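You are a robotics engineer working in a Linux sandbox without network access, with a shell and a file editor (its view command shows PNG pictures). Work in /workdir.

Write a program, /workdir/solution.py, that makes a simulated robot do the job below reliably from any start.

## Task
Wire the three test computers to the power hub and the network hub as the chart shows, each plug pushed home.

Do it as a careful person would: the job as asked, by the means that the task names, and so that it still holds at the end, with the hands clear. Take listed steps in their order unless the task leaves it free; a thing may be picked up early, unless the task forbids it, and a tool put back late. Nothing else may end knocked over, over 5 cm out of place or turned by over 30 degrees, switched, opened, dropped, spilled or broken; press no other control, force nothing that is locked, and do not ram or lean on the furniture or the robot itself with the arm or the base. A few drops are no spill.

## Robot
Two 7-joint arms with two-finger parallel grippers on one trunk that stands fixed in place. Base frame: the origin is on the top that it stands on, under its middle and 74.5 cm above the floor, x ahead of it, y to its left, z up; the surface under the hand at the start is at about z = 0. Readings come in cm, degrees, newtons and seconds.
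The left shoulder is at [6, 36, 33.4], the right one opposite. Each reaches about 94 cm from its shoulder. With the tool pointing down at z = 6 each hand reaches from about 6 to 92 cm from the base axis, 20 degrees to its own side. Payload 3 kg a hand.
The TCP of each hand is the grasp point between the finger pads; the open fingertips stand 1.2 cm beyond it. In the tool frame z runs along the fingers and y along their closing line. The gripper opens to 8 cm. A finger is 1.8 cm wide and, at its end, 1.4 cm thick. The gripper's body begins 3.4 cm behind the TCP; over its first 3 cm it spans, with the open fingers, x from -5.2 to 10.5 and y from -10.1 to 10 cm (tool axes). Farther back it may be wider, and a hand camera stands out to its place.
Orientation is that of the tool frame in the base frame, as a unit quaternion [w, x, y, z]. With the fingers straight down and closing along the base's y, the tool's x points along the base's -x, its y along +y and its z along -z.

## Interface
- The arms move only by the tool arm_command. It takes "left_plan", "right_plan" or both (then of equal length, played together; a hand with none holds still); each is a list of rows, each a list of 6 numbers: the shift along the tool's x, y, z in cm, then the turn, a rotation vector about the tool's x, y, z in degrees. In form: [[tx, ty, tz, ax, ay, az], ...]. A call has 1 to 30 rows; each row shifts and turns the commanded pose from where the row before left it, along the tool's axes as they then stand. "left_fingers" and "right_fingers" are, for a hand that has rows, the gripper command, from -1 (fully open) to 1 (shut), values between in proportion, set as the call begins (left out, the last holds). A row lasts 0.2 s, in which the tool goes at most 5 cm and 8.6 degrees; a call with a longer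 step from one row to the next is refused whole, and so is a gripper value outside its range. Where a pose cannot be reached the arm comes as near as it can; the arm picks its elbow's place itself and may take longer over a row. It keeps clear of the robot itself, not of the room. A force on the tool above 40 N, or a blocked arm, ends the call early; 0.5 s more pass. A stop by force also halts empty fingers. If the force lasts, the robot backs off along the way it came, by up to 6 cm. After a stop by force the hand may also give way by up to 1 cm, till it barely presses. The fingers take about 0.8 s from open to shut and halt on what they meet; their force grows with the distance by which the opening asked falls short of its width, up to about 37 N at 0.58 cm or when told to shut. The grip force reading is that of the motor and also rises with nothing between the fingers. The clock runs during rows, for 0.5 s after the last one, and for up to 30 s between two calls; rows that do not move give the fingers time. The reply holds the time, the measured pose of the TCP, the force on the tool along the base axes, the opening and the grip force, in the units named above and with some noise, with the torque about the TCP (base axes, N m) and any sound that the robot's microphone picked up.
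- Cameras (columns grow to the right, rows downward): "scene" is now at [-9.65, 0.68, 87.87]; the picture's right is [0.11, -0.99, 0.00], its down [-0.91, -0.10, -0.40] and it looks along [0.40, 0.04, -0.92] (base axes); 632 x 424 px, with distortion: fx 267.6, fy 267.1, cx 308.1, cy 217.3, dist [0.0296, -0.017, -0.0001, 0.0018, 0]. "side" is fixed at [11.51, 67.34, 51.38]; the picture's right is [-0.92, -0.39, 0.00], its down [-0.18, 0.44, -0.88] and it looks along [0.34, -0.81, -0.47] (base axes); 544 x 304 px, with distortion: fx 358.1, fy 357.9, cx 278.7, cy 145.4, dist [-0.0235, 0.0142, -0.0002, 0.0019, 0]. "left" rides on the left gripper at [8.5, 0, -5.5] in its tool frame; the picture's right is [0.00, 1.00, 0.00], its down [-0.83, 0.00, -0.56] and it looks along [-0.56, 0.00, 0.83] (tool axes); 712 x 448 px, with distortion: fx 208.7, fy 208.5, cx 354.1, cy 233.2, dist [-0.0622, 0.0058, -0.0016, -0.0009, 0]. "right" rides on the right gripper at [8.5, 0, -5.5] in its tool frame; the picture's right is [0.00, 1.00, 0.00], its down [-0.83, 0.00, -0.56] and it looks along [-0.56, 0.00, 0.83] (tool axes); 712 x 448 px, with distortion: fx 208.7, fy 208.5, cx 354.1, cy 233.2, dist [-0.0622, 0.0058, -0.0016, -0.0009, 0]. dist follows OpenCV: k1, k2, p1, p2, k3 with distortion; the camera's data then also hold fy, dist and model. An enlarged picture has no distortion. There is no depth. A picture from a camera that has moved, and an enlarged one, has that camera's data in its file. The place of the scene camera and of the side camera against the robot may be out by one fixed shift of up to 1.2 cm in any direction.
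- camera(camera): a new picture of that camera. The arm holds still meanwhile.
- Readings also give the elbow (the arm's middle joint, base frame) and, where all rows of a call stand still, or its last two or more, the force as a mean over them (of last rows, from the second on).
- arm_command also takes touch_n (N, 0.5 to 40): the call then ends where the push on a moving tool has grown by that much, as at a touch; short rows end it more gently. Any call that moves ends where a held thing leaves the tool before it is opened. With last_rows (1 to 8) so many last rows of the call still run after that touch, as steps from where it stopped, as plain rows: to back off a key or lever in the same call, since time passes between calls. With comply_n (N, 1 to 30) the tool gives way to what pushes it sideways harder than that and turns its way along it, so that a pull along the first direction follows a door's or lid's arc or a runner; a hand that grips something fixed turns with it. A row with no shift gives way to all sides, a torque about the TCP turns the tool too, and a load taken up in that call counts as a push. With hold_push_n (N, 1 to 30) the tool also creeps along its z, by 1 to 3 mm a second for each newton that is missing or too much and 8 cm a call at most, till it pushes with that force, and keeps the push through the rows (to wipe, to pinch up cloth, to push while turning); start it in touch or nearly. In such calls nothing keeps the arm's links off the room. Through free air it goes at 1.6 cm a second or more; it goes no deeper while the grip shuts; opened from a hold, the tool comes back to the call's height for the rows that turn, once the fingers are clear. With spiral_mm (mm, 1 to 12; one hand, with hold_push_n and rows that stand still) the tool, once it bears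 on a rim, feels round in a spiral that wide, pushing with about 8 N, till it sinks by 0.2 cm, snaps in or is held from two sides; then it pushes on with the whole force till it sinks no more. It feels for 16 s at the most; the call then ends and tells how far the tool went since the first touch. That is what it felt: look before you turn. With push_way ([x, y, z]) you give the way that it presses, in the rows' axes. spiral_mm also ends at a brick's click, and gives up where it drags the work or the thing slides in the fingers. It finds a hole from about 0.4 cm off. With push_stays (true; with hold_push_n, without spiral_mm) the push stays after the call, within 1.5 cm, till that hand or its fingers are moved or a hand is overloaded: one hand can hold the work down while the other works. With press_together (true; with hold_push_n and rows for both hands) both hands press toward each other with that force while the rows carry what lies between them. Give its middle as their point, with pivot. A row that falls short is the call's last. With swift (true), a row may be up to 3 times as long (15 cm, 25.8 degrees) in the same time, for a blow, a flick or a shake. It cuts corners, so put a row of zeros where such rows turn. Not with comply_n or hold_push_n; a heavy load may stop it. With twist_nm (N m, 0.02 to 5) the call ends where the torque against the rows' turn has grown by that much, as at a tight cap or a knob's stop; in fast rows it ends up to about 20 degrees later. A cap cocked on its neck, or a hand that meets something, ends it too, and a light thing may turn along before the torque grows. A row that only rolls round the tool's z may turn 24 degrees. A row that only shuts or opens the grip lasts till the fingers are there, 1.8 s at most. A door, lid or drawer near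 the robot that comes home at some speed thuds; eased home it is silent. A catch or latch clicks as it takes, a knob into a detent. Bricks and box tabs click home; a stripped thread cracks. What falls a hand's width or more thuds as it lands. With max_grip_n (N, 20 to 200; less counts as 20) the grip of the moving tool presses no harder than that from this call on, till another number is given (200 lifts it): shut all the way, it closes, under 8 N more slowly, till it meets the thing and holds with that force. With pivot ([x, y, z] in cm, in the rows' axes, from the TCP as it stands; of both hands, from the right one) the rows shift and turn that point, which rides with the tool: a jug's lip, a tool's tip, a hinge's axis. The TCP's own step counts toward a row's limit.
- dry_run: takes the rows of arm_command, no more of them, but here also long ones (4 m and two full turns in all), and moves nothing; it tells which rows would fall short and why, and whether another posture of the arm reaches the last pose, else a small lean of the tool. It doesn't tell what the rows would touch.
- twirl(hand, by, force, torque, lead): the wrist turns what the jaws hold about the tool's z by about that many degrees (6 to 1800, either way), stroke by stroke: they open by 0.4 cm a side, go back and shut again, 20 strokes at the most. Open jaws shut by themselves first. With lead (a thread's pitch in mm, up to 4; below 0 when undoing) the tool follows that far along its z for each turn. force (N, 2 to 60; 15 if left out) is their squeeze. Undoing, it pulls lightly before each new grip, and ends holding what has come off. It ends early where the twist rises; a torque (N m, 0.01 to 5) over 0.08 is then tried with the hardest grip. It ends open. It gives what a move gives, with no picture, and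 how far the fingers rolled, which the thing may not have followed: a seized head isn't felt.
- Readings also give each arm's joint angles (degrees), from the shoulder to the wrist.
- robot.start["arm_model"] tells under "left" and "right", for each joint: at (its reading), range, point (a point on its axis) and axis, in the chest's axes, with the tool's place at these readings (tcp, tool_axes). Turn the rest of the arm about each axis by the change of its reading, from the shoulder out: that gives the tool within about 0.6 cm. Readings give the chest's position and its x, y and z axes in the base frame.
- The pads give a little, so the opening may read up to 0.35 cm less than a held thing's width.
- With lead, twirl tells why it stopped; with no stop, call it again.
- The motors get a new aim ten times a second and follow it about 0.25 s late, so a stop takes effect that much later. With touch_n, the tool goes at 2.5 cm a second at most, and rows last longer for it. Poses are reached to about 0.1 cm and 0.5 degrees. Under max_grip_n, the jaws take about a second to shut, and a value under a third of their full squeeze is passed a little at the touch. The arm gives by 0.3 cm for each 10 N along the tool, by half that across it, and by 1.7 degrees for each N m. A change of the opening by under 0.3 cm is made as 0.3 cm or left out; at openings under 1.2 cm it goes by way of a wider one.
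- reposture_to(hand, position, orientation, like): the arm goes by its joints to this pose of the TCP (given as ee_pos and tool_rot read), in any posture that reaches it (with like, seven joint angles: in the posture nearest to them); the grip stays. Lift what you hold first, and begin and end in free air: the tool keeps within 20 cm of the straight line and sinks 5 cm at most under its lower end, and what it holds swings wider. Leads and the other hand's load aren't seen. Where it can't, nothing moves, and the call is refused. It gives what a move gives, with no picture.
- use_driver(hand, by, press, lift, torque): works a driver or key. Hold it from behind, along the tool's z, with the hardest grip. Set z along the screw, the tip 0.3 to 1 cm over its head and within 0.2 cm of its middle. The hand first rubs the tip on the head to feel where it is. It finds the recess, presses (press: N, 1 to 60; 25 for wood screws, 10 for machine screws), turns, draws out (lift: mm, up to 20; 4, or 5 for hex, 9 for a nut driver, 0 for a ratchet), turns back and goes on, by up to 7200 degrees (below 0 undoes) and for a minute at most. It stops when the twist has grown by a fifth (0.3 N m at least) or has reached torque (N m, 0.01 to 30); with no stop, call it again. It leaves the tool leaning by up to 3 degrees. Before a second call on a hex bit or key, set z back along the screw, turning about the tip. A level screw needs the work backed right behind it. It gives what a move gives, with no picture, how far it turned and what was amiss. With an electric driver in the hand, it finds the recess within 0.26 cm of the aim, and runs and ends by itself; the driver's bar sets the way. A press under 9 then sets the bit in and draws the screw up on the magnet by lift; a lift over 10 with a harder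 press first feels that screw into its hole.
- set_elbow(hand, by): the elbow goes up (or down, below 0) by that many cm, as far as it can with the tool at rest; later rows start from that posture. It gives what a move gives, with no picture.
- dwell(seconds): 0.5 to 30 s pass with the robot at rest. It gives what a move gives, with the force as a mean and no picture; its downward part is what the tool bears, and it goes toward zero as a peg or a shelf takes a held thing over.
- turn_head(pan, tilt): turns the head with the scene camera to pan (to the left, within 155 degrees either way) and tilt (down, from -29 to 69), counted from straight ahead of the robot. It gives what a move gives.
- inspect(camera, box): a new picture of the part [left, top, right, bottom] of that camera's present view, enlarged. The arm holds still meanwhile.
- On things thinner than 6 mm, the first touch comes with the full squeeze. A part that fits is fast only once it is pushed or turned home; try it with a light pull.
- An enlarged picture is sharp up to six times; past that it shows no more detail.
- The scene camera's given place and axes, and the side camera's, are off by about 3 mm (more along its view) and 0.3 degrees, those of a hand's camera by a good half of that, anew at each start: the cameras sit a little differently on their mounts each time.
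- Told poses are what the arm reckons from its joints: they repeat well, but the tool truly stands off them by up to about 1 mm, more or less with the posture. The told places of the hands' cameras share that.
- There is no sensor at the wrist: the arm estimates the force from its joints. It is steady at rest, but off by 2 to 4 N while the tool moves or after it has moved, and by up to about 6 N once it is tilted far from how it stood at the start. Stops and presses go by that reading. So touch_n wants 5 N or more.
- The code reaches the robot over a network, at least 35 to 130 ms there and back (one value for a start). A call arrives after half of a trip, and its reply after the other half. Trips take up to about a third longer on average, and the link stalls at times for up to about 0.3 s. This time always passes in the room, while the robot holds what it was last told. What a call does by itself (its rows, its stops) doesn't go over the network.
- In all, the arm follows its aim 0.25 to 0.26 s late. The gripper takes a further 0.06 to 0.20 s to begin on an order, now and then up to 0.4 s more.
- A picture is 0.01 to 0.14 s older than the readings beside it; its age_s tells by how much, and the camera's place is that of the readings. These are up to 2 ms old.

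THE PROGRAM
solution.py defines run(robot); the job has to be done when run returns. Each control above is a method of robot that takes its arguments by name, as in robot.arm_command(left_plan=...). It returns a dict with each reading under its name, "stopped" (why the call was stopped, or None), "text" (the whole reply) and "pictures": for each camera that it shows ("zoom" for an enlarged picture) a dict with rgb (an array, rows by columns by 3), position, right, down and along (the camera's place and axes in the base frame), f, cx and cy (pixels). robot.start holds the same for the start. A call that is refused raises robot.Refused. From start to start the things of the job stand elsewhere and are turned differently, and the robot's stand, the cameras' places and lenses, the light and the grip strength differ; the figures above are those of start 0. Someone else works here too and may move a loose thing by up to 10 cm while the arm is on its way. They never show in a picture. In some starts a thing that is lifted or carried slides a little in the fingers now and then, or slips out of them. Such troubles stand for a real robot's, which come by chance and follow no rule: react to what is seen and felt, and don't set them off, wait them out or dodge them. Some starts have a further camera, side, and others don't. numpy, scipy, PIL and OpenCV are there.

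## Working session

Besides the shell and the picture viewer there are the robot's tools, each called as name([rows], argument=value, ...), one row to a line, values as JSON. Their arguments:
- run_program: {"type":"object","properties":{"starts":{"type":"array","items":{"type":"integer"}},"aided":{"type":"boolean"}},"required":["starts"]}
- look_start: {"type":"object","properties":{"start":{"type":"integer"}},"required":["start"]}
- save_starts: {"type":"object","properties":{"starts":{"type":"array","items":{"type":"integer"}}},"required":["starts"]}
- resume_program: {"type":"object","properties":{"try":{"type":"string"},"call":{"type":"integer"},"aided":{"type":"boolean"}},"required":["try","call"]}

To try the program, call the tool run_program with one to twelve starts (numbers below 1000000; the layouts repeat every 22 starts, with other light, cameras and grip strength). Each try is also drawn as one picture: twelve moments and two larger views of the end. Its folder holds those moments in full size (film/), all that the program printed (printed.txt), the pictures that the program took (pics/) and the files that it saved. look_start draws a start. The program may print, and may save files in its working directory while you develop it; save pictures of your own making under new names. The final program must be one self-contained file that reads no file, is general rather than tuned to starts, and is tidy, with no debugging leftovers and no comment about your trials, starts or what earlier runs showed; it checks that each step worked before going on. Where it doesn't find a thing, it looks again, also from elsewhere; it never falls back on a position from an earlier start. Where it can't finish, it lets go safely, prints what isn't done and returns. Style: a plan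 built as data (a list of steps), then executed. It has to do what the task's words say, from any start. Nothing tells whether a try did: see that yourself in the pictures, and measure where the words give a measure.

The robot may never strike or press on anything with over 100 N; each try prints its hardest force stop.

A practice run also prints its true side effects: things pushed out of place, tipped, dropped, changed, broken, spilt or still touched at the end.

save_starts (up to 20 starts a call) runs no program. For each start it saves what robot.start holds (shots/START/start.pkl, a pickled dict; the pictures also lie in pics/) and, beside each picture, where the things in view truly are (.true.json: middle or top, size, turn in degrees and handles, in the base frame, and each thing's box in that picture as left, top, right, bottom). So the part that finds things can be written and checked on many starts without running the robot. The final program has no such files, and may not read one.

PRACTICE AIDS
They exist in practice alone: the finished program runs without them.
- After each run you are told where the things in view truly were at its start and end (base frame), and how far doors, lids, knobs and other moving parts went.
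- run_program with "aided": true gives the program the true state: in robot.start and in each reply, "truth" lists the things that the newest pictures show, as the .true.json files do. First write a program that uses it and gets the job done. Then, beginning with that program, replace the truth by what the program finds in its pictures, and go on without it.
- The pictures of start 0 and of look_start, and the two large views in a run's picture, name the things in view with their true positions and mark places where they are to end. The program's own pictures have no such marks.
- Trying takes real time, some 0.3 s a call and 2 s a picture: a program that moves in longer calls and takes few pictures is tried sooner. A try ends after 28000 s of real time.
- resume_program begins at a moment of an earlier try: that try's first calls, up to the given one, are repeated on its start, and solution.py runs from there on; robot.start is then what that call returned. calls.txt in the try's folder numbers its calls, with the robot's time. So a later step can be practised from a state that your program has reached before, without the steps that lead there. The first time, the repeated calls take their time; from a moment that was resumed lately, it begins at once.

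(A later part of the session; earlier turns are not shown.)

```bash
cd /workdir && ls && ls dev dev/parts && wc -l dev/parts/*.py && cat dev/build.sh
```

```text
__pycache__
dev
pics
runs
shots
solution.py
start0
tmp
dev:
b.py
base.py
build.sh
exp1.py
exp2.py
exp3.py
exp4.py
exp5.py
exphead.py
harness.py
k2.py
kin.py
m.py
parts
q.py
s.py
t.py
u.py
v1.py

dev/parts:
10_geom.py
20_fingers.py
30_rig.py
35_chart.py
40_leads.py
45_arm.py
50_grasp.py
70_hand.py
80_job.py
  197 dev/parts/10_geom.py
   25 dev/parts/20_fingers.py
   76 dev/parts/30_rig.py
  104 dev/parts/35_chart.py
  269 dev/parts/40_leads.py
   67 dev/parts/45_arm.py
  222 dev/parts/50_grasp.py
  114 dev/parts/70_hand.py
  442 dev/parts/80_job.py
 1516 total
#!/bin/bash
cd /workdir; if [ "$1" = final ]; then cat dev/parts/*.py > solution.py; else cat dev/parts/*.py dev/harness.py $@ > solution.py; fi; python -m py_compile solution.py && wc -l solution.py
```

```bash
cd /workdir && cat dev/parts/00*.py dev/parts/10_geom.py dev/parts/20_fingers.py 2>/dev/null
```

```text
"""Wires the three test computers to the power hub and the network hub as the chart shows.

Lengths are in cm, angles in degrees and forces in N, in the base frame unless said otherwise.
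"""
import contextlib
import functools
import itertools
from collections import namedtuple

import cv2
import numpy as np
from scipy import ndimage
from scipy.spatial.transform import Rotation

UP = np.array([0.0, 0.0, 1.0])
TOOL_DOWN = np.diag([-1.0, 1.0, -1.0])
CAMERA_PLACE = np.array([8.5, 0.0, -5.5])
CAMERA_AXES = np.array([[0.0, 1.0, 0.0], [-0.8266, 0.0, -0.5628], [-0.5628, 0.0, 0.8266]])


# ------------------------------------------------------------------ geometry

def turn(yaw=0.0, pitch=0.0, roll=0.0):
    """Axes (forward, left, up) of a thing headed at yaw, nose up by pitch, its left side raised by roll."""
    (cy, cp, cr), (sy, sp, sr) = np.cos(np.radians([yaw, pitch, roll])), np.sin(np.radians([yaw, pitch, roll]))
    return (np.array([[cy, -sy, 0], [sy, cy, 0], [0, 0, 1]]) @ np.array([[1, 0, 0], [0, cr, -sr], [0, sr, cr]])
            @ np.array([[cp, 0, -sp], [0, 1, 0], [sp, 0, cp]]))


class Pose(namedtuple("Pose", "place yaw pitch roll", defaults=[0.0])):
    """A tool that points down with its camera behind; pitch swings the fingers forward, roll to the left."""

    @property
    def axes(self):
        return turn(*self[1:]) @ TOOL_DOWN

    def moved(self, offset):
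        return self._replace(place=self.place + offset)

    def at(self, z):
        return self._replace(place=at_height(self.place, z))

    def toward(self, other, share):
        return Pose(*(a + (b - a) * share for a, b in zip(self, other)))


def heading(yaw):
    return np.array([np.cos(np.radians(yaw)), np.sin(np.radians(yaw)), 0.0])


def yaw_of(vector):
    return float(np.degrees(np.arctan2(vector[1], vector[0])))


def wrap(angle):
    return (angle + 180.0) % 360.0 - 180.0


def unit(vectors):
    return vectors / (np.linalg.norm(vectors, axis=-1, keepdims=True) + 1e-12)


def at_height(point, z):
    return np.array([point[0], point[1], z])


def smoothstep(value, low, high):
    return np.clip((value - low) / (high - low), 0.0, 1.0)


# ------------------------------------------------------------------ pictures

def sample(image, uv):
    """Values of an image at an array of pixel positions."""
    flat = np.asarray(uv, np.float32).reshape(-1, 2)
    padded = np.zeros((-(-len(flat) // 1024) * 1024, 2), np.float32)
    padded[:len(flat)] = flat
    values = cv2.remap(image, padded.reshape(-1, 1024, 2), None, cv2.INTER_LINEAR,
                       borderMode=cv2.BORDER_REPLICATE)
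    values = values.reshape(len(padded), *image.shape[2:])[:len(flat)]
    return values.reshape(*np.shape(uv)[:-1], *image.shape[2:])


class View:
    """A picture with the place and the lens of its camera; of a hand camera, also with the tool's pose."""

    def __init__(self, picture, shift=(0.0, 0.0, 0.0)):
        self.rgb = np.asarray(picture["rgb"], np.float32)
        self.axes = np.array([picture["right"], picture["down"], picture["along"]], float)
        self.tool = self.axes.T @ CAMERA_AXES
        self.tcp = np.asarray(picture["position"], float) - self.tool @ CAMERA_PLACE
        self.eye = np.asarray(picture["position"], float) + self.tool @ shift
        self.focal = np.array([picture["f"], picture.get("fy", picture["f"])], float)
        self.centre = np.array([picture["cx"], picture["cy"]], float)
        self.dist = np.asarray(picture.get("dist", np.zeros(5)), float)
        self.size = np.array(self.rgb.shape[1::-1])

    def project(self, points):
        local = (np.asarray(points, float) - self.eye) @ self.axes.T
        xy = local[..., :2] / np.maximum(local[..., 2:], 1e-3)
        if self.dist.any():
            k1, k2, p1, p2, k3 = self.dist
            x, y = xy[..., 0], xy[..., 1]
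            r2 = np.minimum(x * x + y * y, 9.0)
            radial = 1 + r2 * (k1 + r2 * (k2 + r2 * k3))
            xy = np.stack([x * radial + 2 * p1 * x * y + p2 * (r2 + 2 * x * x),
                           y * radial + p1 * (r2 + 2 * y * y) + 2 * p2 * x * y], -1)
        return xy * self.focal + self.centre

    def rays(self, uv):
        """Directions of the pixels of an enlarged picture, which has no distortion."""
        xy = (np.asarray(uv, float) - self.centre) / self.focal
        return unit(xy @ self.axes[:2] + self.axes[2])

    def holds(self, uv, margin=0):
        return ((uv >= margin) & (uv <= self.size - 1 - margin)).all(-1)

    def pixels_per_cm(self, point):
        return self.focal[0] / ((np.asarray(point) - self.eye) @ self.axes[2])

    def grey(self, blur=0.8):
        return cv2.GaussianBlur(self.rgb.mean(-1), (0, 0), blur)


def find_steps(image, uv, normals, reach):
    """Where along each normal the image rises most steeply: (offset in pixels, steepness)."""
    steps = np.arange(-np.ceil(reach) - 1, np.ceil(reach) + 1.25, 0.5)
    tangents = normals[:, ::-1] * [1, -1]
    lines = uv[:, None] + steps[:, None] * normals[:, None]
    profile = sum(sample(image, lines + k * tangents[:, None]) for k in (-1.5, 0.0, 1.5)) / 3
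    slope = profile[:, 2:] - profile[:, :-2]
    nearness = 1 - 0.4 * (steps[2:-2] / (reach + 1)) ** 2
    best = 1 + np.argmax(slope[:, 1:-1] * nearness, 1)
    before, peak, after = (slope[np.arange(len(uv)), best + k] for k in (-1, 0, 1))
    fine = np.clip(0.5 * (before - after) / np.minimum(before - 2 * peak + after, -1e-6), -1, 1)
    return steps[1:-1][best] + 0.5 * fine, peak


Edges = namedtuple("Edges", "view image points normals")


def fit_edges(outline, place, start, spread, reaches, least):
    """Moves a model until its edges lie on those of the pictures.

    outline(params) lists Edges: points in the model's own frame, and picture normals along which
    the image rises there. place(params, points) puts such points into the base frame. spread is
    how far each parameter may be from start, reaches are the search widths (cm) round by round,
    and least is the faintest step that counts. Returns the parameters and the share of the edge
    points that were found where the model has them.
    """
    params, share = np.array(start, float), 0.0
    for reach in reaches:
        found, total = [], 0
        for view, image, points, normals in outline(params):
            placed = place(params, points)
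            uv = view.project(placed)
            inside = view.holds(uv, 3)
            if not inside.any():
                continue
            scale = view.pixels_per_cm(placed.mean(0))
            offset, steep = find_steps(image, uv[inside], normals[inside], max(reach * scale, 2.0))
            keep = steep > least
            normals = normals[inside][keep]
            found.append((view, points[inside][keep], normals, uv[inside][keep] + offset[keep, None] * normals, scale))
            total += inside.sum()
        if sum(len(item[1]) for item in found) < 8:
            return params, 0.0

        def misses(values):
            return np.concatenate([((view.project(place(values, points)) - goal) * normals).sum(1) / scale
                                   for view, points, normals, goal, scale in found])

        tolerance = max(reach / 4, 0.012)
        for _ in range(5):
            miss = misses(params)
            nudges = np.diag(np.asarray(spread) * 1e-3)
            slope = np.stack([(misses(params + nudge) - miss) / 1e-3 for nudge in nudges], 1)
            weight = 1 / (1 + (miss / tolerance) ** 2) ** 2 / (3 * tolerance) ** 2
            step = np.linalg.solve(slope.T @ (slope * weight[:, None]) + np.eye(len(params)),
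                                   -slope.T @ (weight * miss) - (params - start) / spread)
            params = params + step * spread
        share = float((np.abs(misses(params)) < 0.03).sum() / total)
    return params, share


def segment(a, b, count):
    """Points spread along a line, with its direction at each."""
    a, b = np.asarray(a, float), np.asarray(b, float)
    return a + np.linspace(0, 1, count)[:, None] * (b - a), np.tile(unit(b - a), (count, 1))


def picture_normals(view, points, tangents, toward):
    """Picture normals of edges in space, each pointing to the side where `toward` leads."""
    uv = view.project(points)
    normals = unit(view.project(points + 0.01 * tangents) - uv)[:, ::-1] * [1, -1]
    return normals * np.sign(((view.project(points + 0.01 * toward) - uv) * normals).sum(1))[:, None]


# ------------------------------------------------------------------ the fingers, to calibrate a hand camera

def camera_shift(view, opening):
    """How far a hand camera sits from its told place (tool axes), from a picture of the open fingers."""
    tcp, axes, grey = view.tcp, view.tool, np.sqrt(view.grey())
    seams = []
    for side in (-1, 1):
        rear, top = side * (opening / 2 + 0.95), side * (opening / 2 + 0.807)
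        for a, b in (([0.87, rear, -0.4], [0.87, rear, 0.85]), ([0.8, top, -0.51], [-0.7, top, -0.51])):
            points, tangents = segment(a, b, 20)
            normals = picture_normals(view, tcp + points @ axes.T, tangents @ axes.T, side * axes[:, 1])
            seams.append(Edges(view, grey, points, normals))

    def place(shift, points):
        return tcp + (points - shift) @ axes.T

    points, normals = (np.concatenate([getattr(s, part) for s in seams]) for part in ("points", "normals"))
    tries = np.array(list(itertools.product(np.arange(-0.56, 0.6, 0.08), repeat=3)))
    uv = view.project(place(tries[:, None], points))
    rise = sample(grey, uv + 2.5 * normals) - sample(grey, uv - 2.5 * normals)
    start = tries[np.argmax(np.clip(rise, -1, 1.5).sum(1))]
    shift, share = fit_edges(lambda _: seams, place, start, [1, 1, 1], (0.12, 0.06, 0.04), 0.08)
    return shift if share > 0.7 else None
```

```bash
cd /workdir && cat dev/parts/30_rig.py dev/parts/35_chart.py dev/parts/40_leads.py
```

```text
# ------------------------------------------------------------------ the rig

COLOURS = ("red", "yellow", "blue")
SOCKET_Z, BOX_TOP, RIG_HALF = 4.1, 6.2, 24.5
COMPUTER_Y = {"red": 8.0, "yellow": 0.0, "blue": -8.0}
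Socket = namedtuple("Socket", "name kind y")
SOCKETS = {socket.name: socket for socket in (
    [Socket(f"POWER {k + 1}", "flat", 21.6 - 3.4 * k) for k in range(3)]
    + [Socket(f"{colour} {label}", kind, COMPUTER_Y[colour] + y)
       for colour in COLOURS for label, kind, y in (("5 V", "round", 1.8), ("NET", "patch", -1.8))]
    + [Socket(f"NETWORK {k + 1}", "patch", -14.8 - 3.4 * k) for k in range(3)])}
MOUTHS = {"flat": (0.645, 0.27), "round": (0.32, 0.32), "patch": (0.63, 0.45)}


def on_rig(rig, points):
    """Base-frame places of points given from the middle of the row of sockets; rig is x, y, z, yaw."""
    return rig[:3] + np.asarray(points, float) @ turn(rig[3]).T


def in_rig(rig, points):
    return (np.asarray(points, float) - rig[:3]) @ turn(rig[3])


def socket_place(rig, socket):
    return on_rig(rig, [0.0, socket.y, 0.0])


def rim(socket):
    """Points on the inner edge of a socket's pale rim, with their tangents and outward directions."""
    half_y, half_z = MOUTHS[socket.kind]
    if socket.kind == "round":
        angle = np.radians(np.arange(0, 360, 15))
        outward = np.stack([0 * angle, np.cos(angle), np.sin(angle)], 1)
        points = half_y * outward
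    else:
        sides = [(segment([0, -0.85 * half_y, s * half_z], [0, 0.85 * half_y, s * half_z], 7)[0], [0, 0, s])
                 for s in (-1, 1)]
        sides += [(segment([0, s * half_y, -0.7 * half_z], [0, s * half_y, 0.7 * half_z], 5)[0], [0, s, 0])
                  for s in (-1, 1)]
        points = np.concatenate([side for side, _ in sides])
        outward = np.concatenate([np.tile(way, (len(side), 1)) for side, way in sides]).astype(float)
    return points + [0, socket.y, 0], np.cross([1.0, 0.0, 0.0], outward), outward


def rim_edges(view, rig, sockets):
    points, tangents, outward = (np.concatenate(part) for part in zip(*map(rim, sockets)))
    axes = turn(rig[3])
    normals = picture_normals(view, on_rig(rig, points), tangents @ axes.T, outward @ axes.T)
    return Edges(view, np.sqrt(view.grey(0.7)), points, normals)


def search_rims(view, rig, sockets):
    """The rig shifted and turned on the bench to where its rims match the picture best."""
    edges = rim_edges(view, rig, sockets)
    gap = 0.04 * view.pixels_per_cm(rig[:3]) * edges.normals
    steps = np.arange(-2.0, 2.01, 0.06)
    shifts = np.array([[x, y, 0.0] for x in steps for y in steps])
    found = []
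    for yaw in rig[3] + np.arange(-3.0, 3.1, 0.75):
        uv = view.project(on_rig(np.append(rig[:3], yaw), edges.points)[None] + shifts[:, None])
        rise = (sample(edges.image, uv + gap) - sample(edges.image, uv - 2 * gap)) * view.holds(uv, 2)
        match = np.clip(rise, -1.0, 1.0).sum(1)
        found.append((match.max(), np.append(rig[:3] + shifts[np.argmax(match)], yaw)))
    return max(found, key=lambda item: item[0])[1]


def fit_rims(views, rig, sockets, spread):
    """The rig's pose refined on the rims of the given sockets, and how well they fit."""
    edges = [rim_edges(view, rig, sockets) for view in views]
    return fit_edges(lambda _: edges, on_rig, rig, spread, (0.15, 0.08, 0.05), 0.06)


def stands_open(view, rig, socket):
    """Whether the rim of a socket shows, as it does only without a plug."""
    return fit_rims([view], rig, [socket], [0.03, 0.03, 0.03, 0.01])[1] > 0.5


def flatten(view, origin, down, right, shape, step):
    """The picture laid onto a plane: pixel (row, column) is at origin + step * (row * down + column * right)."""
    rows, columns = np.mgrid[:shape[0], :shape[1]]
    uv = view.project(origin + step * (rows[..., None] * np.asarray(down) + columns[..., None] * np.asarray(right)))
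    return sample(view.rgb, uv), view.holds(uv)


def paint(rgb):
    """How clearly each pixel has each of the three strong colours, from 0 to 1."""
    red, green, blue = np.moveaxis(np.log(rgb + 8.0), -1, 0)
    return {"red": smoothstep(red - np.maximum(green, blue), 0.3, 0.65),
            "yellow": smoothstep(np.minimum(red, green) - blue, 0.35, 0.7) * smoothstep(green - red, -0.65, -0.45),
            "blue": smoothstep(blue - red, 0.65, 0.95) * smoothstep(blue - green, 0.2, 0.4)}


def spot_rig(view):
    """The rig's rough pose from the tops of the three computers, or None."""
    step, best = 0.25, (0.5, None)
    top = np.pad(np.ones((28, 28), np.float32), 6)
    top = cv2.GaussianBlur(top / top.sum(), (0, 0), 1.6)
    for yaw in np.arange(-30, 31, 2.5):
        axes = turn(yaw)
        corner = np.array([45.0, 0.0, BOX_TOP]) + axes @ [37.5, 62.5, 0.0]
        rgb, seen = flatten(view, corner, -axes[:, 0], -axes[:, 1], (300, 500), step)
        match = sum(np.roll(cv2.filter2D((share * seen).astype(np.float32), -1, top),
                            round(COMPUTER_Y[colour] / step), 1) for colour, share in paint(rgb).items()) / 3
        row, column = np.unravel_index(np.argmax(match), match.shape)
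        if match[row, column] > best[0]:
            face = corner - axes @ [row * step + 3.5, column * step, 0.0]
            best = (match[row, column], np.array([face[0], face[1], SOCKET_Z, yaw]))
    return best[1]


# ------------------------------------------------------------------ the chart

CHART_FOOT, CHART_LEAN = 9.8, 31.0
Wire = namedtuple("Wire", "colour sockets")


def colour_name(rgb):
    """The name of a colour on the chart; rgb is given as a share of the paper's."""
    shares = paint(np.asarray(rgb) * 200)
    strongest = max(shares, key=shares.get)
    return strongest if shares[strongest] > 0.3 else "black" if np.mean(rgb) < 0.33 else "grey"


def read_chart(view, rig):
    """The wires of the chart that leans somewhere behind the rig, or None if the picture doesn't give them all."""
    for side, yaw in sorted(itertools.product(np.arange(-9.0, 9.1, 1.5), repeat=2), key=np.linalg.norm):
        wires = read_chart_at(view, at_height(on_rig(rig, [CHART_FOOT, side, 0.0]), 0.0), rig[3] + yaw)
        if wires:
            return wires
    return None


def read_chart_at(view, foot, yaw):
    """The wires of a chart with the middle of its foot at a place, or None if they don't make a whole wiring.

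    Each wire drops from its two terminals to a level of its own, so equal drops belong together.
    """
    per_cm, axes = 12, turn(yaw)
    down = -axes @ turn(0, 90 - CHART_LEAN)[:, 0]
    corner = foot + 20 * axes[:, 1] - 22 * down
    rgb, _ = flatten(view, corner, down, -axes[:, 1], (18 * per_cm, 40 * per_cm), 1 / per_cm)
    rgb = cv2.GaussianBlur(rgb, (0, 0), 0.8)
    paper = cv2.dilate(cv2.blur(rgb, (5, 5)), np.ones((6 * per_cm, 2 * per_cm)), anchor=(per_cm, 0))
    shade = rgb / np.maximum(paper, 1.0)
    ink = shade.min(-1) < 0.68
    boxes = np.flatnonzero(ink[:8 * per_cm].mean(1) > 0.7)
    if not len(boxes):
        return None
    top = boxes[-1] + per_cm // 2
    stubs, count = ndimage.label(ink[top - 1:top + 2].all(0))
    columns = [int(round(np.flatnonzero(stubs == k + 1).mean())) for k in range(count)
               if 0.2 * per_cm < (stubs == k + 1).sum() < 0.9 * per_cm]
    columns = [column for column in columns if per_cm <= column < 39 * per_cm]
    if len(columns) != len(SOCKETS):
        return None

    labels = {"black": [f"POWER {k}" for k in (1, 2, 3)], "grey": [f"NETWORK {k}" for k in (1, 2, 3)],
              **{colour: [f"{colour} 5 V", f"{colour} NET"] for colour in COLOURS}}
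    upright = ndimage.binary_opening(ink, np.ones((int(0.8 * per_cm), 2)))
    ends = []
    for column in columns:
        beside = shade[top - int(1.5 * per_cm):top - int(0.8 * per_cm), [column - 11, column - 10, column + 10, column + 11]]
        free = labels[colour_name(np.median(beside, (0, 1)))]
        drop = np.flatnonzero(upright[:, column - 5:column + 6].any(1))
        if not free or not len(drop):
            return None
        ends.append((drop[-1], column, SOCKETS[free.pop(0)], colour_name(shade[top, column])))

    wires = []
    ends.sort(key=lambda end: end[0])
    for first, second in zip(ends[::2], ends[1::2]):
        (drop, left, a, colour), (other_drop, right, b, other_colour) = sorted((first, second), key=lambda end: end[1])
        level = (drop + other_drop) // 2
        joined = abs(drop - other_drop) < 0.6 * per_cm and ink[level - 5:level + 1, left:right].any(0).mean() > 0.7
        kinds = {a.kind, b.kind} == ({"flat", "round"} if colour == "black" else {"patch"})
        if not (joined and kinds and colour == other_colour):
            return None
        wires.append(Wire(colour, (a, b)))
    return wires if sorted(wire.colour for wire in wires) == sorted(("black",) * 3 + COLOURS) else None


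# ------------------------------------------------------------------ the leads on the bench

Shape = namedtuple("Shape", "width height tip")
SHAPES = {"flat": Shape(1.55, 0.9, 0.9), "round": Shape(1.08, 1.08, 0.92), "patch": Shape(1.4, 1.2, 1.3)}
BODY, RELIEF, CABLE, CABLE_LENGTH = 2.6, 1.0, 0.39, 32.0
TAIL = BODY / 2 + RELIEF


def grown(image, pixels):
    size = 2 * int(round(pixels)) + 1
    return cv2.dilate(image, cv2.getStructuringElement(cv2.MORPH_ELLIPSE, (size, size)))


def lead_maps(shade, fringe):
    """How much of each pixel is a lead of each colour, from its colour as a share of the bare bench's.

    A shadow keeps the bench's tint, while black plastic lacks its blue.
    """
    red, green, blue = np.moveaxis(shade, -1, 0)
    warmth = (red - blue) / np.clip(shade.mean(-1), 0.6, 1.0)
    warm = smoothstep(warmth, 0.55, 1.2) * smoothstep(blue, 1.2, 1.0)
    golden = smoothstep((green - blue) / np.maximum(red - blue, 0.1), 0.3, 0.5)
    dark = smoothstep(3 * (red - blue) + 1 - blue, 0.45, 0.85) * smoothstep(blue, 0.95, 0.8)
    return {"red": warm * (1 - golden), "yellow": warm * golden, "blue": smoothstep(-warmth, 0.2, 0.5),
            "black": dark * (1 - grown(warm, fringe))}


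class Bench:
    """The bench from above, from pictures taken at one place.

    maps tells where each colour of lead lies; likely is half filled in where a lead may be hidden.
    """

    HEIGHT = 0.5

    def __init__(self, views, rig, middle, half, step=0.1):
        self.eye, self.rig, self.step = views[0].eye, rig, step
        self.axes = turn(rig[3])
        self.corner = at_height(middle, self.HEIGHT) + self.axes @ [half[0], half[1], 0.0]
        shape = tuple(int(2 * side / step) for side in half)
        self.rgb, self.seen = np.zeros((*shape, 3), np.float32), np.zeros(shape, bool)
        local = in_rig(rig, self.places(*np.mgrid[:shape[0], :shape[1]]))
        open_bench = (local[..., 0] < -1.0) | (np.abs(local[..., 1]) > RIG_HALF + 4)
        for view in views:
            rgb, seen = flatten(view, self.corner, -self.axes[:, 0], -self.axes[:, 1], shape, step)
            seen &= open_bench
            fresh = seen & ~self.seen
            self.rgb[fresh] = (rgb / self.bare_colour(rgb, seen))[fresh]
            self.seen |= seen
        self.rgb[~self.seen] = 1.0
        self.maps = lead_maps(cv2.GaussianBlur(self.rgb, (0, 0), 0.06 / step), 0.2 / step)
        self.likely = {colour: np.maximum(share, 0.5 * np.maximum(grown(self.others(colour), 0.2 / step), ~self.seen))
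                       for colour, share in self.maps.items()}

    def plugs(self):
        return [plug for colour in self.maps for plug in find_plugs(self, colour, 10)]

    def others(self, colour):
        return np.clip(sum(share for name, share in self.maps.items() if name != colour), 0, 1)

    def bare_colour(self, rgb, seen):
        """The colour that the bare bench would have at each pixel."""
        tint = np.log(rgb[..., 2] + 4) - np.log(rgb[..., 0] + 4)
        bare = seen & (np.abs(tint - np.median(tint[seen])) < 0.12)
        colour = np.median(rgb[bare], 0)
        for width, darkest in ((5.0, 0.5), (2.0, 0.8)):
            weight = (bare & (rgb[..., 1] > darkest * colour[..., 1])).astype(np.float32)
            sums = np.dstack([rgb * weight[..., None] + 1e-3 * colour, weight + 1e-3]).astype(np.float32)
            for _ in range(2):
                sums = cv2.blur(sums, (int(2.4 * width / self.step),) * 2)
            colour = sums[..., :3] / sums[..., 3:]
        return colour

    def places(self, rows, columns):
        return self.corner - self.step * (rows[..., None] * self.axes[:, 0] + columns[..., None] * self.axes[:, 1])

    def pixels(self, xy):
        return ((self.corner[:2] - xy) @ self.axes[:2, :2] / self.step)[..., ::-1]

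    def at(self, image, xy):
        return sample(image, self.pixels(xy))

    def stroke(self, line, width):
        """A map that is 1 along a line and 0 elsewhere."""
        corners = np.round(self.pixels(line)).astype(np.int32)
        return cv2.polylines(np.zeros(self.seen.shape, np.float32), [corners], False, 1.0, round(width / self.step))

    def apparent(self, point):
        """Where on the map a point above the bench shows."""
        return (self.eye + (point - self.eye) * (self.eye[2] - self.HEIGHT) / (self.eye[2] - point[2]))[:2]


class Plug:
    """A plug as it lies: the middle of its body, its heading, and its cable from the relief on."""

    def __init__(self, colour, xy, yaw, score=1.0, width=0.0, socket=None):
        self.colour, self.xy, self.yaw, self.score, self.width, self.socket = colour, xy, yaw, score, width, socket
        self.kind = socket.kind if socket else "patch" if colour != "black" else "flat" if width > 1.33 else "round"
        self.cable = np.zeros((0, 2))
        self.partner = None

    @property
    def tail(self):
        return self.xy - TAIL * heading(self.yaw)[:2]


def patch_of(xs, ys):
    return np.array([(x, y) for x in xs for y in ys], float)


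def spun(points, yaws):
    """Points given along and across a heading, turned to each of several headings."""
    cos, sin = np.cos(np.radians(yaws))[..., None], np.sin(np.radians(yaws))[..., None]
    return np.stack([cos * points[:, 0] - sin * points[:, 1], sin * points[:, 0] + cos * points[:, 1]], -1)


def plug_match(bench, colour, xy, yaws):
    """How well a plug fits at each place and heading: a body and a cable, with bare bench round them."""
    own, likely = bench.maps[colour], bench.likely[colour]
    round_it = np.maximum(own, np.float32(0.4) * ~bench.seen)
    body = patch_of(np.linspace(-1.15, 1.15, 7), np.linspace(-0.4, 0.4, 3))
    zones = [(likely, body, 1.0), (own, body, 0.3),
             (likely, patch_of(np.linspace(-3.3, -1.5, 6), [0.0]), 0.45),
             (own, patch_of([-1.75, -2.1, -2.5], [-0.75, -0.55, 0.55, 0.75]), -0.45),
             (own, patch_of(np.linspace(-1.0, 1.0, 4), [-1.25, -0.95, 0.95, 1.25]), -0.35),
             (round_it, patch_of([2.7, 3.1, 3.5], np.linspace(-0.6, 0.6, 5)), -0.6),
             (own, patch_of([1.6, 2.0], [-0.5, 0.5]), -0.1)]
    return sum(weight * bench.at(image, xy[:, None, None] + spun(zone, yaws)).mean(-1)
               for image, zone, weight in zones) - 0.75


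def plug_width(bench, colour, xy, yaw):
    """The width of a plug's body, less what its sides add in a slanting view."""
    grid = patch_of(np.linspace(-0.9, 0.9, 7), np.arange(-1.3, 1.31, 0.05))
    filled = np.percentile(bench.at(bench.likely[colour], xy + spun(grid, np.array(yaw))).reshape(7, -1), 30, axis=0)
    runs, _ = ndimage.label(filled > 0.55)
    slant = abs((xy - bench.eye[:2]) @ heading(yaw + 90)[:2]) / bench.eye[2]
    return 0.05 * (runs == max(runs[len(runs) // 2], 1)).sum() - 0.75 * slant


def find_plugs(bench, colour, most):
    """Likely plugs of a colour, best first."""
    thick = cv2.blur(bench.maps[colour], (int(0.8 / bench.step),) * 2)
    stride = int(round(0.2 / bench.step))
    rows, columns = np.nonzero(thick[::stride, ::stride] > 0.68)
    if not len(rows):
        return []
    keep = np.argsort(-thick[rows * stride, columns * stride], kind="stable")[:6000]
    xy, yaws = bench.places(rows[keep] * stride, columns[keep] * stride)[:, :2], np.arange(-180.0, 180.0, 7.5)
    match = plug_match(bench, colour, xy, yaws)
    plugs = []
    while len(plugs) < most and match.max() > 0.3:
        spot, way = np.unravel_index(np.argmax(match), match.shape)
        near, turns = xy[spot] + patch_of(*[np.linspace(-0.3, 0.3, 9)] * 2), yaws[way] + np.linspace(-9, 9, 9)
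        fine = plug_match(bench, colour, near, turns)
        weight = np.exp((fine - fine.max()) / 0.015)
        place, yaw = weight.sum(1) @ near / weight.sum(), float(wrap(weight.sum(0) @ turns / weight.sum()))
        plugs.append(Plug(colour, place, yaw, float(fine.max()), plug_width(bench, colour, place, yaw)))
        along, across = ((xy - place) @ turn(yaw)[:2, :2]).T
        match[(np.abs(along) < 2.2) & (np.abs(across) < 0.8)] = -1
    return plugs


def follow_cable(bench, ridge, plug, length, goals=()):
    """Follows the cable from a plug, keeping many smooth courses alive.

    Returns the likeliest course, and for each of the goals that one arrives at, (cost, course).
    """
    stride, bends = 0.5, np.arange(-24.0, 24.1, 3.0)
    starts = patch_of(np.linspace(-0.2, 0.2, 5), np.arange(-12.0, 12.1, 3.0))
    courses = (plug.tail + starts[:, :1] * heading(plug.yaw + 90)[:2])[:, None]
    way, bend, cost = plug.yaw + 180 + starts[:, 1], np.zeros(len(starts)), 0.002 * starts[:, 1] ** 2
    arrivals = {}
    for step in range(1, int(length / stride) + 1):
        ways = way[:, None] + bends
        ends = courses[:, -1:] + spun(np.array([[stride, 0.0]]), ways)[..., 0, :]
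        costs = (cost[:, None] + 1 - bench.at(ridge, ends)
                 + 0.1 * (bends / 15) ** 2 + 0.06 * ((bends - bend[:, None]) / 6) ** 2).ravel()
        ways, ends = ways.ravel(), ends.reshape(-1, 2)
        order = np.argsort(costs)
        cells = (np.column_stack([ends / 0.12, wrap(ways) / 5]).round() @ [1e7, 1e3, 1.0])[order]
        order = order[np.sort(np.unique(cells, return_index=True)[1])]
        blocks = (ends[order] // 1.5) @ [1e3, 1.0]
        grouped = np.argsort(blocks, kind="stable")
        rank = np.arange(len(order)) - np.searchsorted(blocks[grouped], blocks[grouped])
        order = order[np.sort(grouped[rank < 50])][:600]
        courses = np.concatenate([courses[order // len(bends)], ends[order, None]], 1)
        way, bend, cost = ways[order], bends[order % len(bends)], costs[order]
        for goal in goals if step * stride > CABLE_LENGTH - 7 else ():
            total = (cost / step * CABLE_LENGTH / stride + ((step * stride - CABLE_LENGTH) / 1.5) ** 2
                     + ((courses[:, -1] - goal.tail) ** 2).sum(1) / 0.5 ** 2 + (wrap(way - goal.yaw) / 20) ** 2)
            if total.min() < arrivals.get(goal, (np.inf,))[0]:
                arrivals[goal] = (float(total.min()), courses[np.argmin(total)])
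    return courses[0], arrivals


def ridge_of(bench, colour):
    return np.clip(1.15 * cv2.GaussianBlur(bench.likely[colour], (0, 0), 0.12 / bench.step), 0, 1)


def seated_plug(bench, socket, colour):
    """The plug in a socket, as it shows on a map."""
    tail = bench.apparent(on_rig(bench.rig, [-BODY - RELIEF, socket.y, 0.0]))
    return Plug(colour, tail + TAIL * heading(bench.rig[3])[:2], bench.rig[3], socket=socket)


def pair_worth(a, b, cost):
    """How strongly two plugs belong to one lead: by their looks, the cable between them and its folded shape."""
    worth = sum(20 * (min(plug.score, 0.9) - 0.45) - 12 * max(0.8 - plug.width, 0) * (not plug.socket)
                for plug in (a, b)) - 0.5 * min(cost, 22)
    if a.colour == "black":
        worth -= 5 * (a.kind == b.kind)
        if not (a.socket or b.socket):
            worth -= 0.4 * np.clip(np.linalg.norm(a.xy - b.xy) - 5.5, 0, 5)
    return worth


def find_leads(bench, colour, count, anchors, taken):
    """Up to count leads of a colour that have a loose end, each as a pair of plugs.

    anchors are the sockets that hold one end of such a lead, taken are all sockets that hold a plug.
    """
    seated = [seated_plug(bench, socket, colour) for socket in taken]
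    plugs = [plug for plug in find_plugs(bench, colour, 2 * count + 4)
             if plug.score > 0.45 and all(np.linalg.norm(plug.xy - other.xy) > 1.5 for other in seated)]
    plugs += [plug for plug in seated if plug.socket in anchors]
    ridge, links = ridge_of(bench, colour), {}
    for plug in plugs:
        plug.cable, arrivals = follow_cable(bench, ridge, plug, CABLE_LENGTH + 3, [p for p in plugs if p is not plug])
        for other, (cost, course) in arrivals.items():
            if cost < links.get((plug, other), (np.inf,))[0]:
                links[plug, other], links[other, plug] = (cost, course), (cost, course[::-1])
    pairs = {(a, b): pair_worth(a, b, links.get((a, b), (np.inf,))[0])
             for a, b in itertools.combinations(plugs, 2) if not a.socket}
    pairs = {pair: worth for pair, worth in pairs.items() if worth > 0}
    choices = [leads for size in range(count + 1) for leads in itertools.combinations(pairs, size)
               if len({plug for pair in leads for plug in pair}) == 2 * size
               and sum(not b.socket for _, b in leads) <= count - len(anchors)]
    leads = max(choices, key=lambda leads: sum(pairs[pair] for pair in leads))
    for a, b in leads:
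        a.partner, b.partner = b, a
        if links.get((a, b), (np.inf,))[0] < 22:
            a.cable, b.cable = links[a, b][1], links[b, a][1]
    return list(leads)


def refine_plug(bench, plug):
    """A plug found again on a closer map, or None if it no longer lies there."""
    near, turns = plug.xy + patch_of(*[np.linspace(-0.9, 0.9, 19)] * 2), plug.yaw + np.linspace(-20, 20, 17)
    match = plug_match(bench, plug.colour, near, turns)
    if match.max() < 0.35:
        return None
    weight = np.exp((match - match.max()) / 0.02)
    xy, yaw = weight.sum(1) @ near / weight.sum(), float(wrap(weight.sum(0) @ turns / weight.sum()))
    close = Plug(plug.colour, xy, yaw, float(match.max()), plug_width(bench, plug.colour, xy, yaw))
    ridge = ridge_of(bench, plug.colour) * (0.6 + 0.4 * bench.stroke(plug.cable + xy - plug.xy, 1.8))
    close.cable, close.partner = follow_cable(bench, ridge, close, 14.0)[0], plug.partner
    return close


def still_there(bench, plug, grasp):
    """Whether a fresh map has the lead where the fingers are about to take it."""
    at = int(round(2 * (grasp.behind - TAIL)))
    body = plug.xy + np.outer(np.linspace(-3, 1, 9), heading(plug.yaw)[:2])
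    line = plug.cable[max(at - 3, 0):at + 4] if at > 0 else body
    return bench.at(grown(bench.maps[plug.colour], 0.3 / bench.step), line).mean() > 0.6
```

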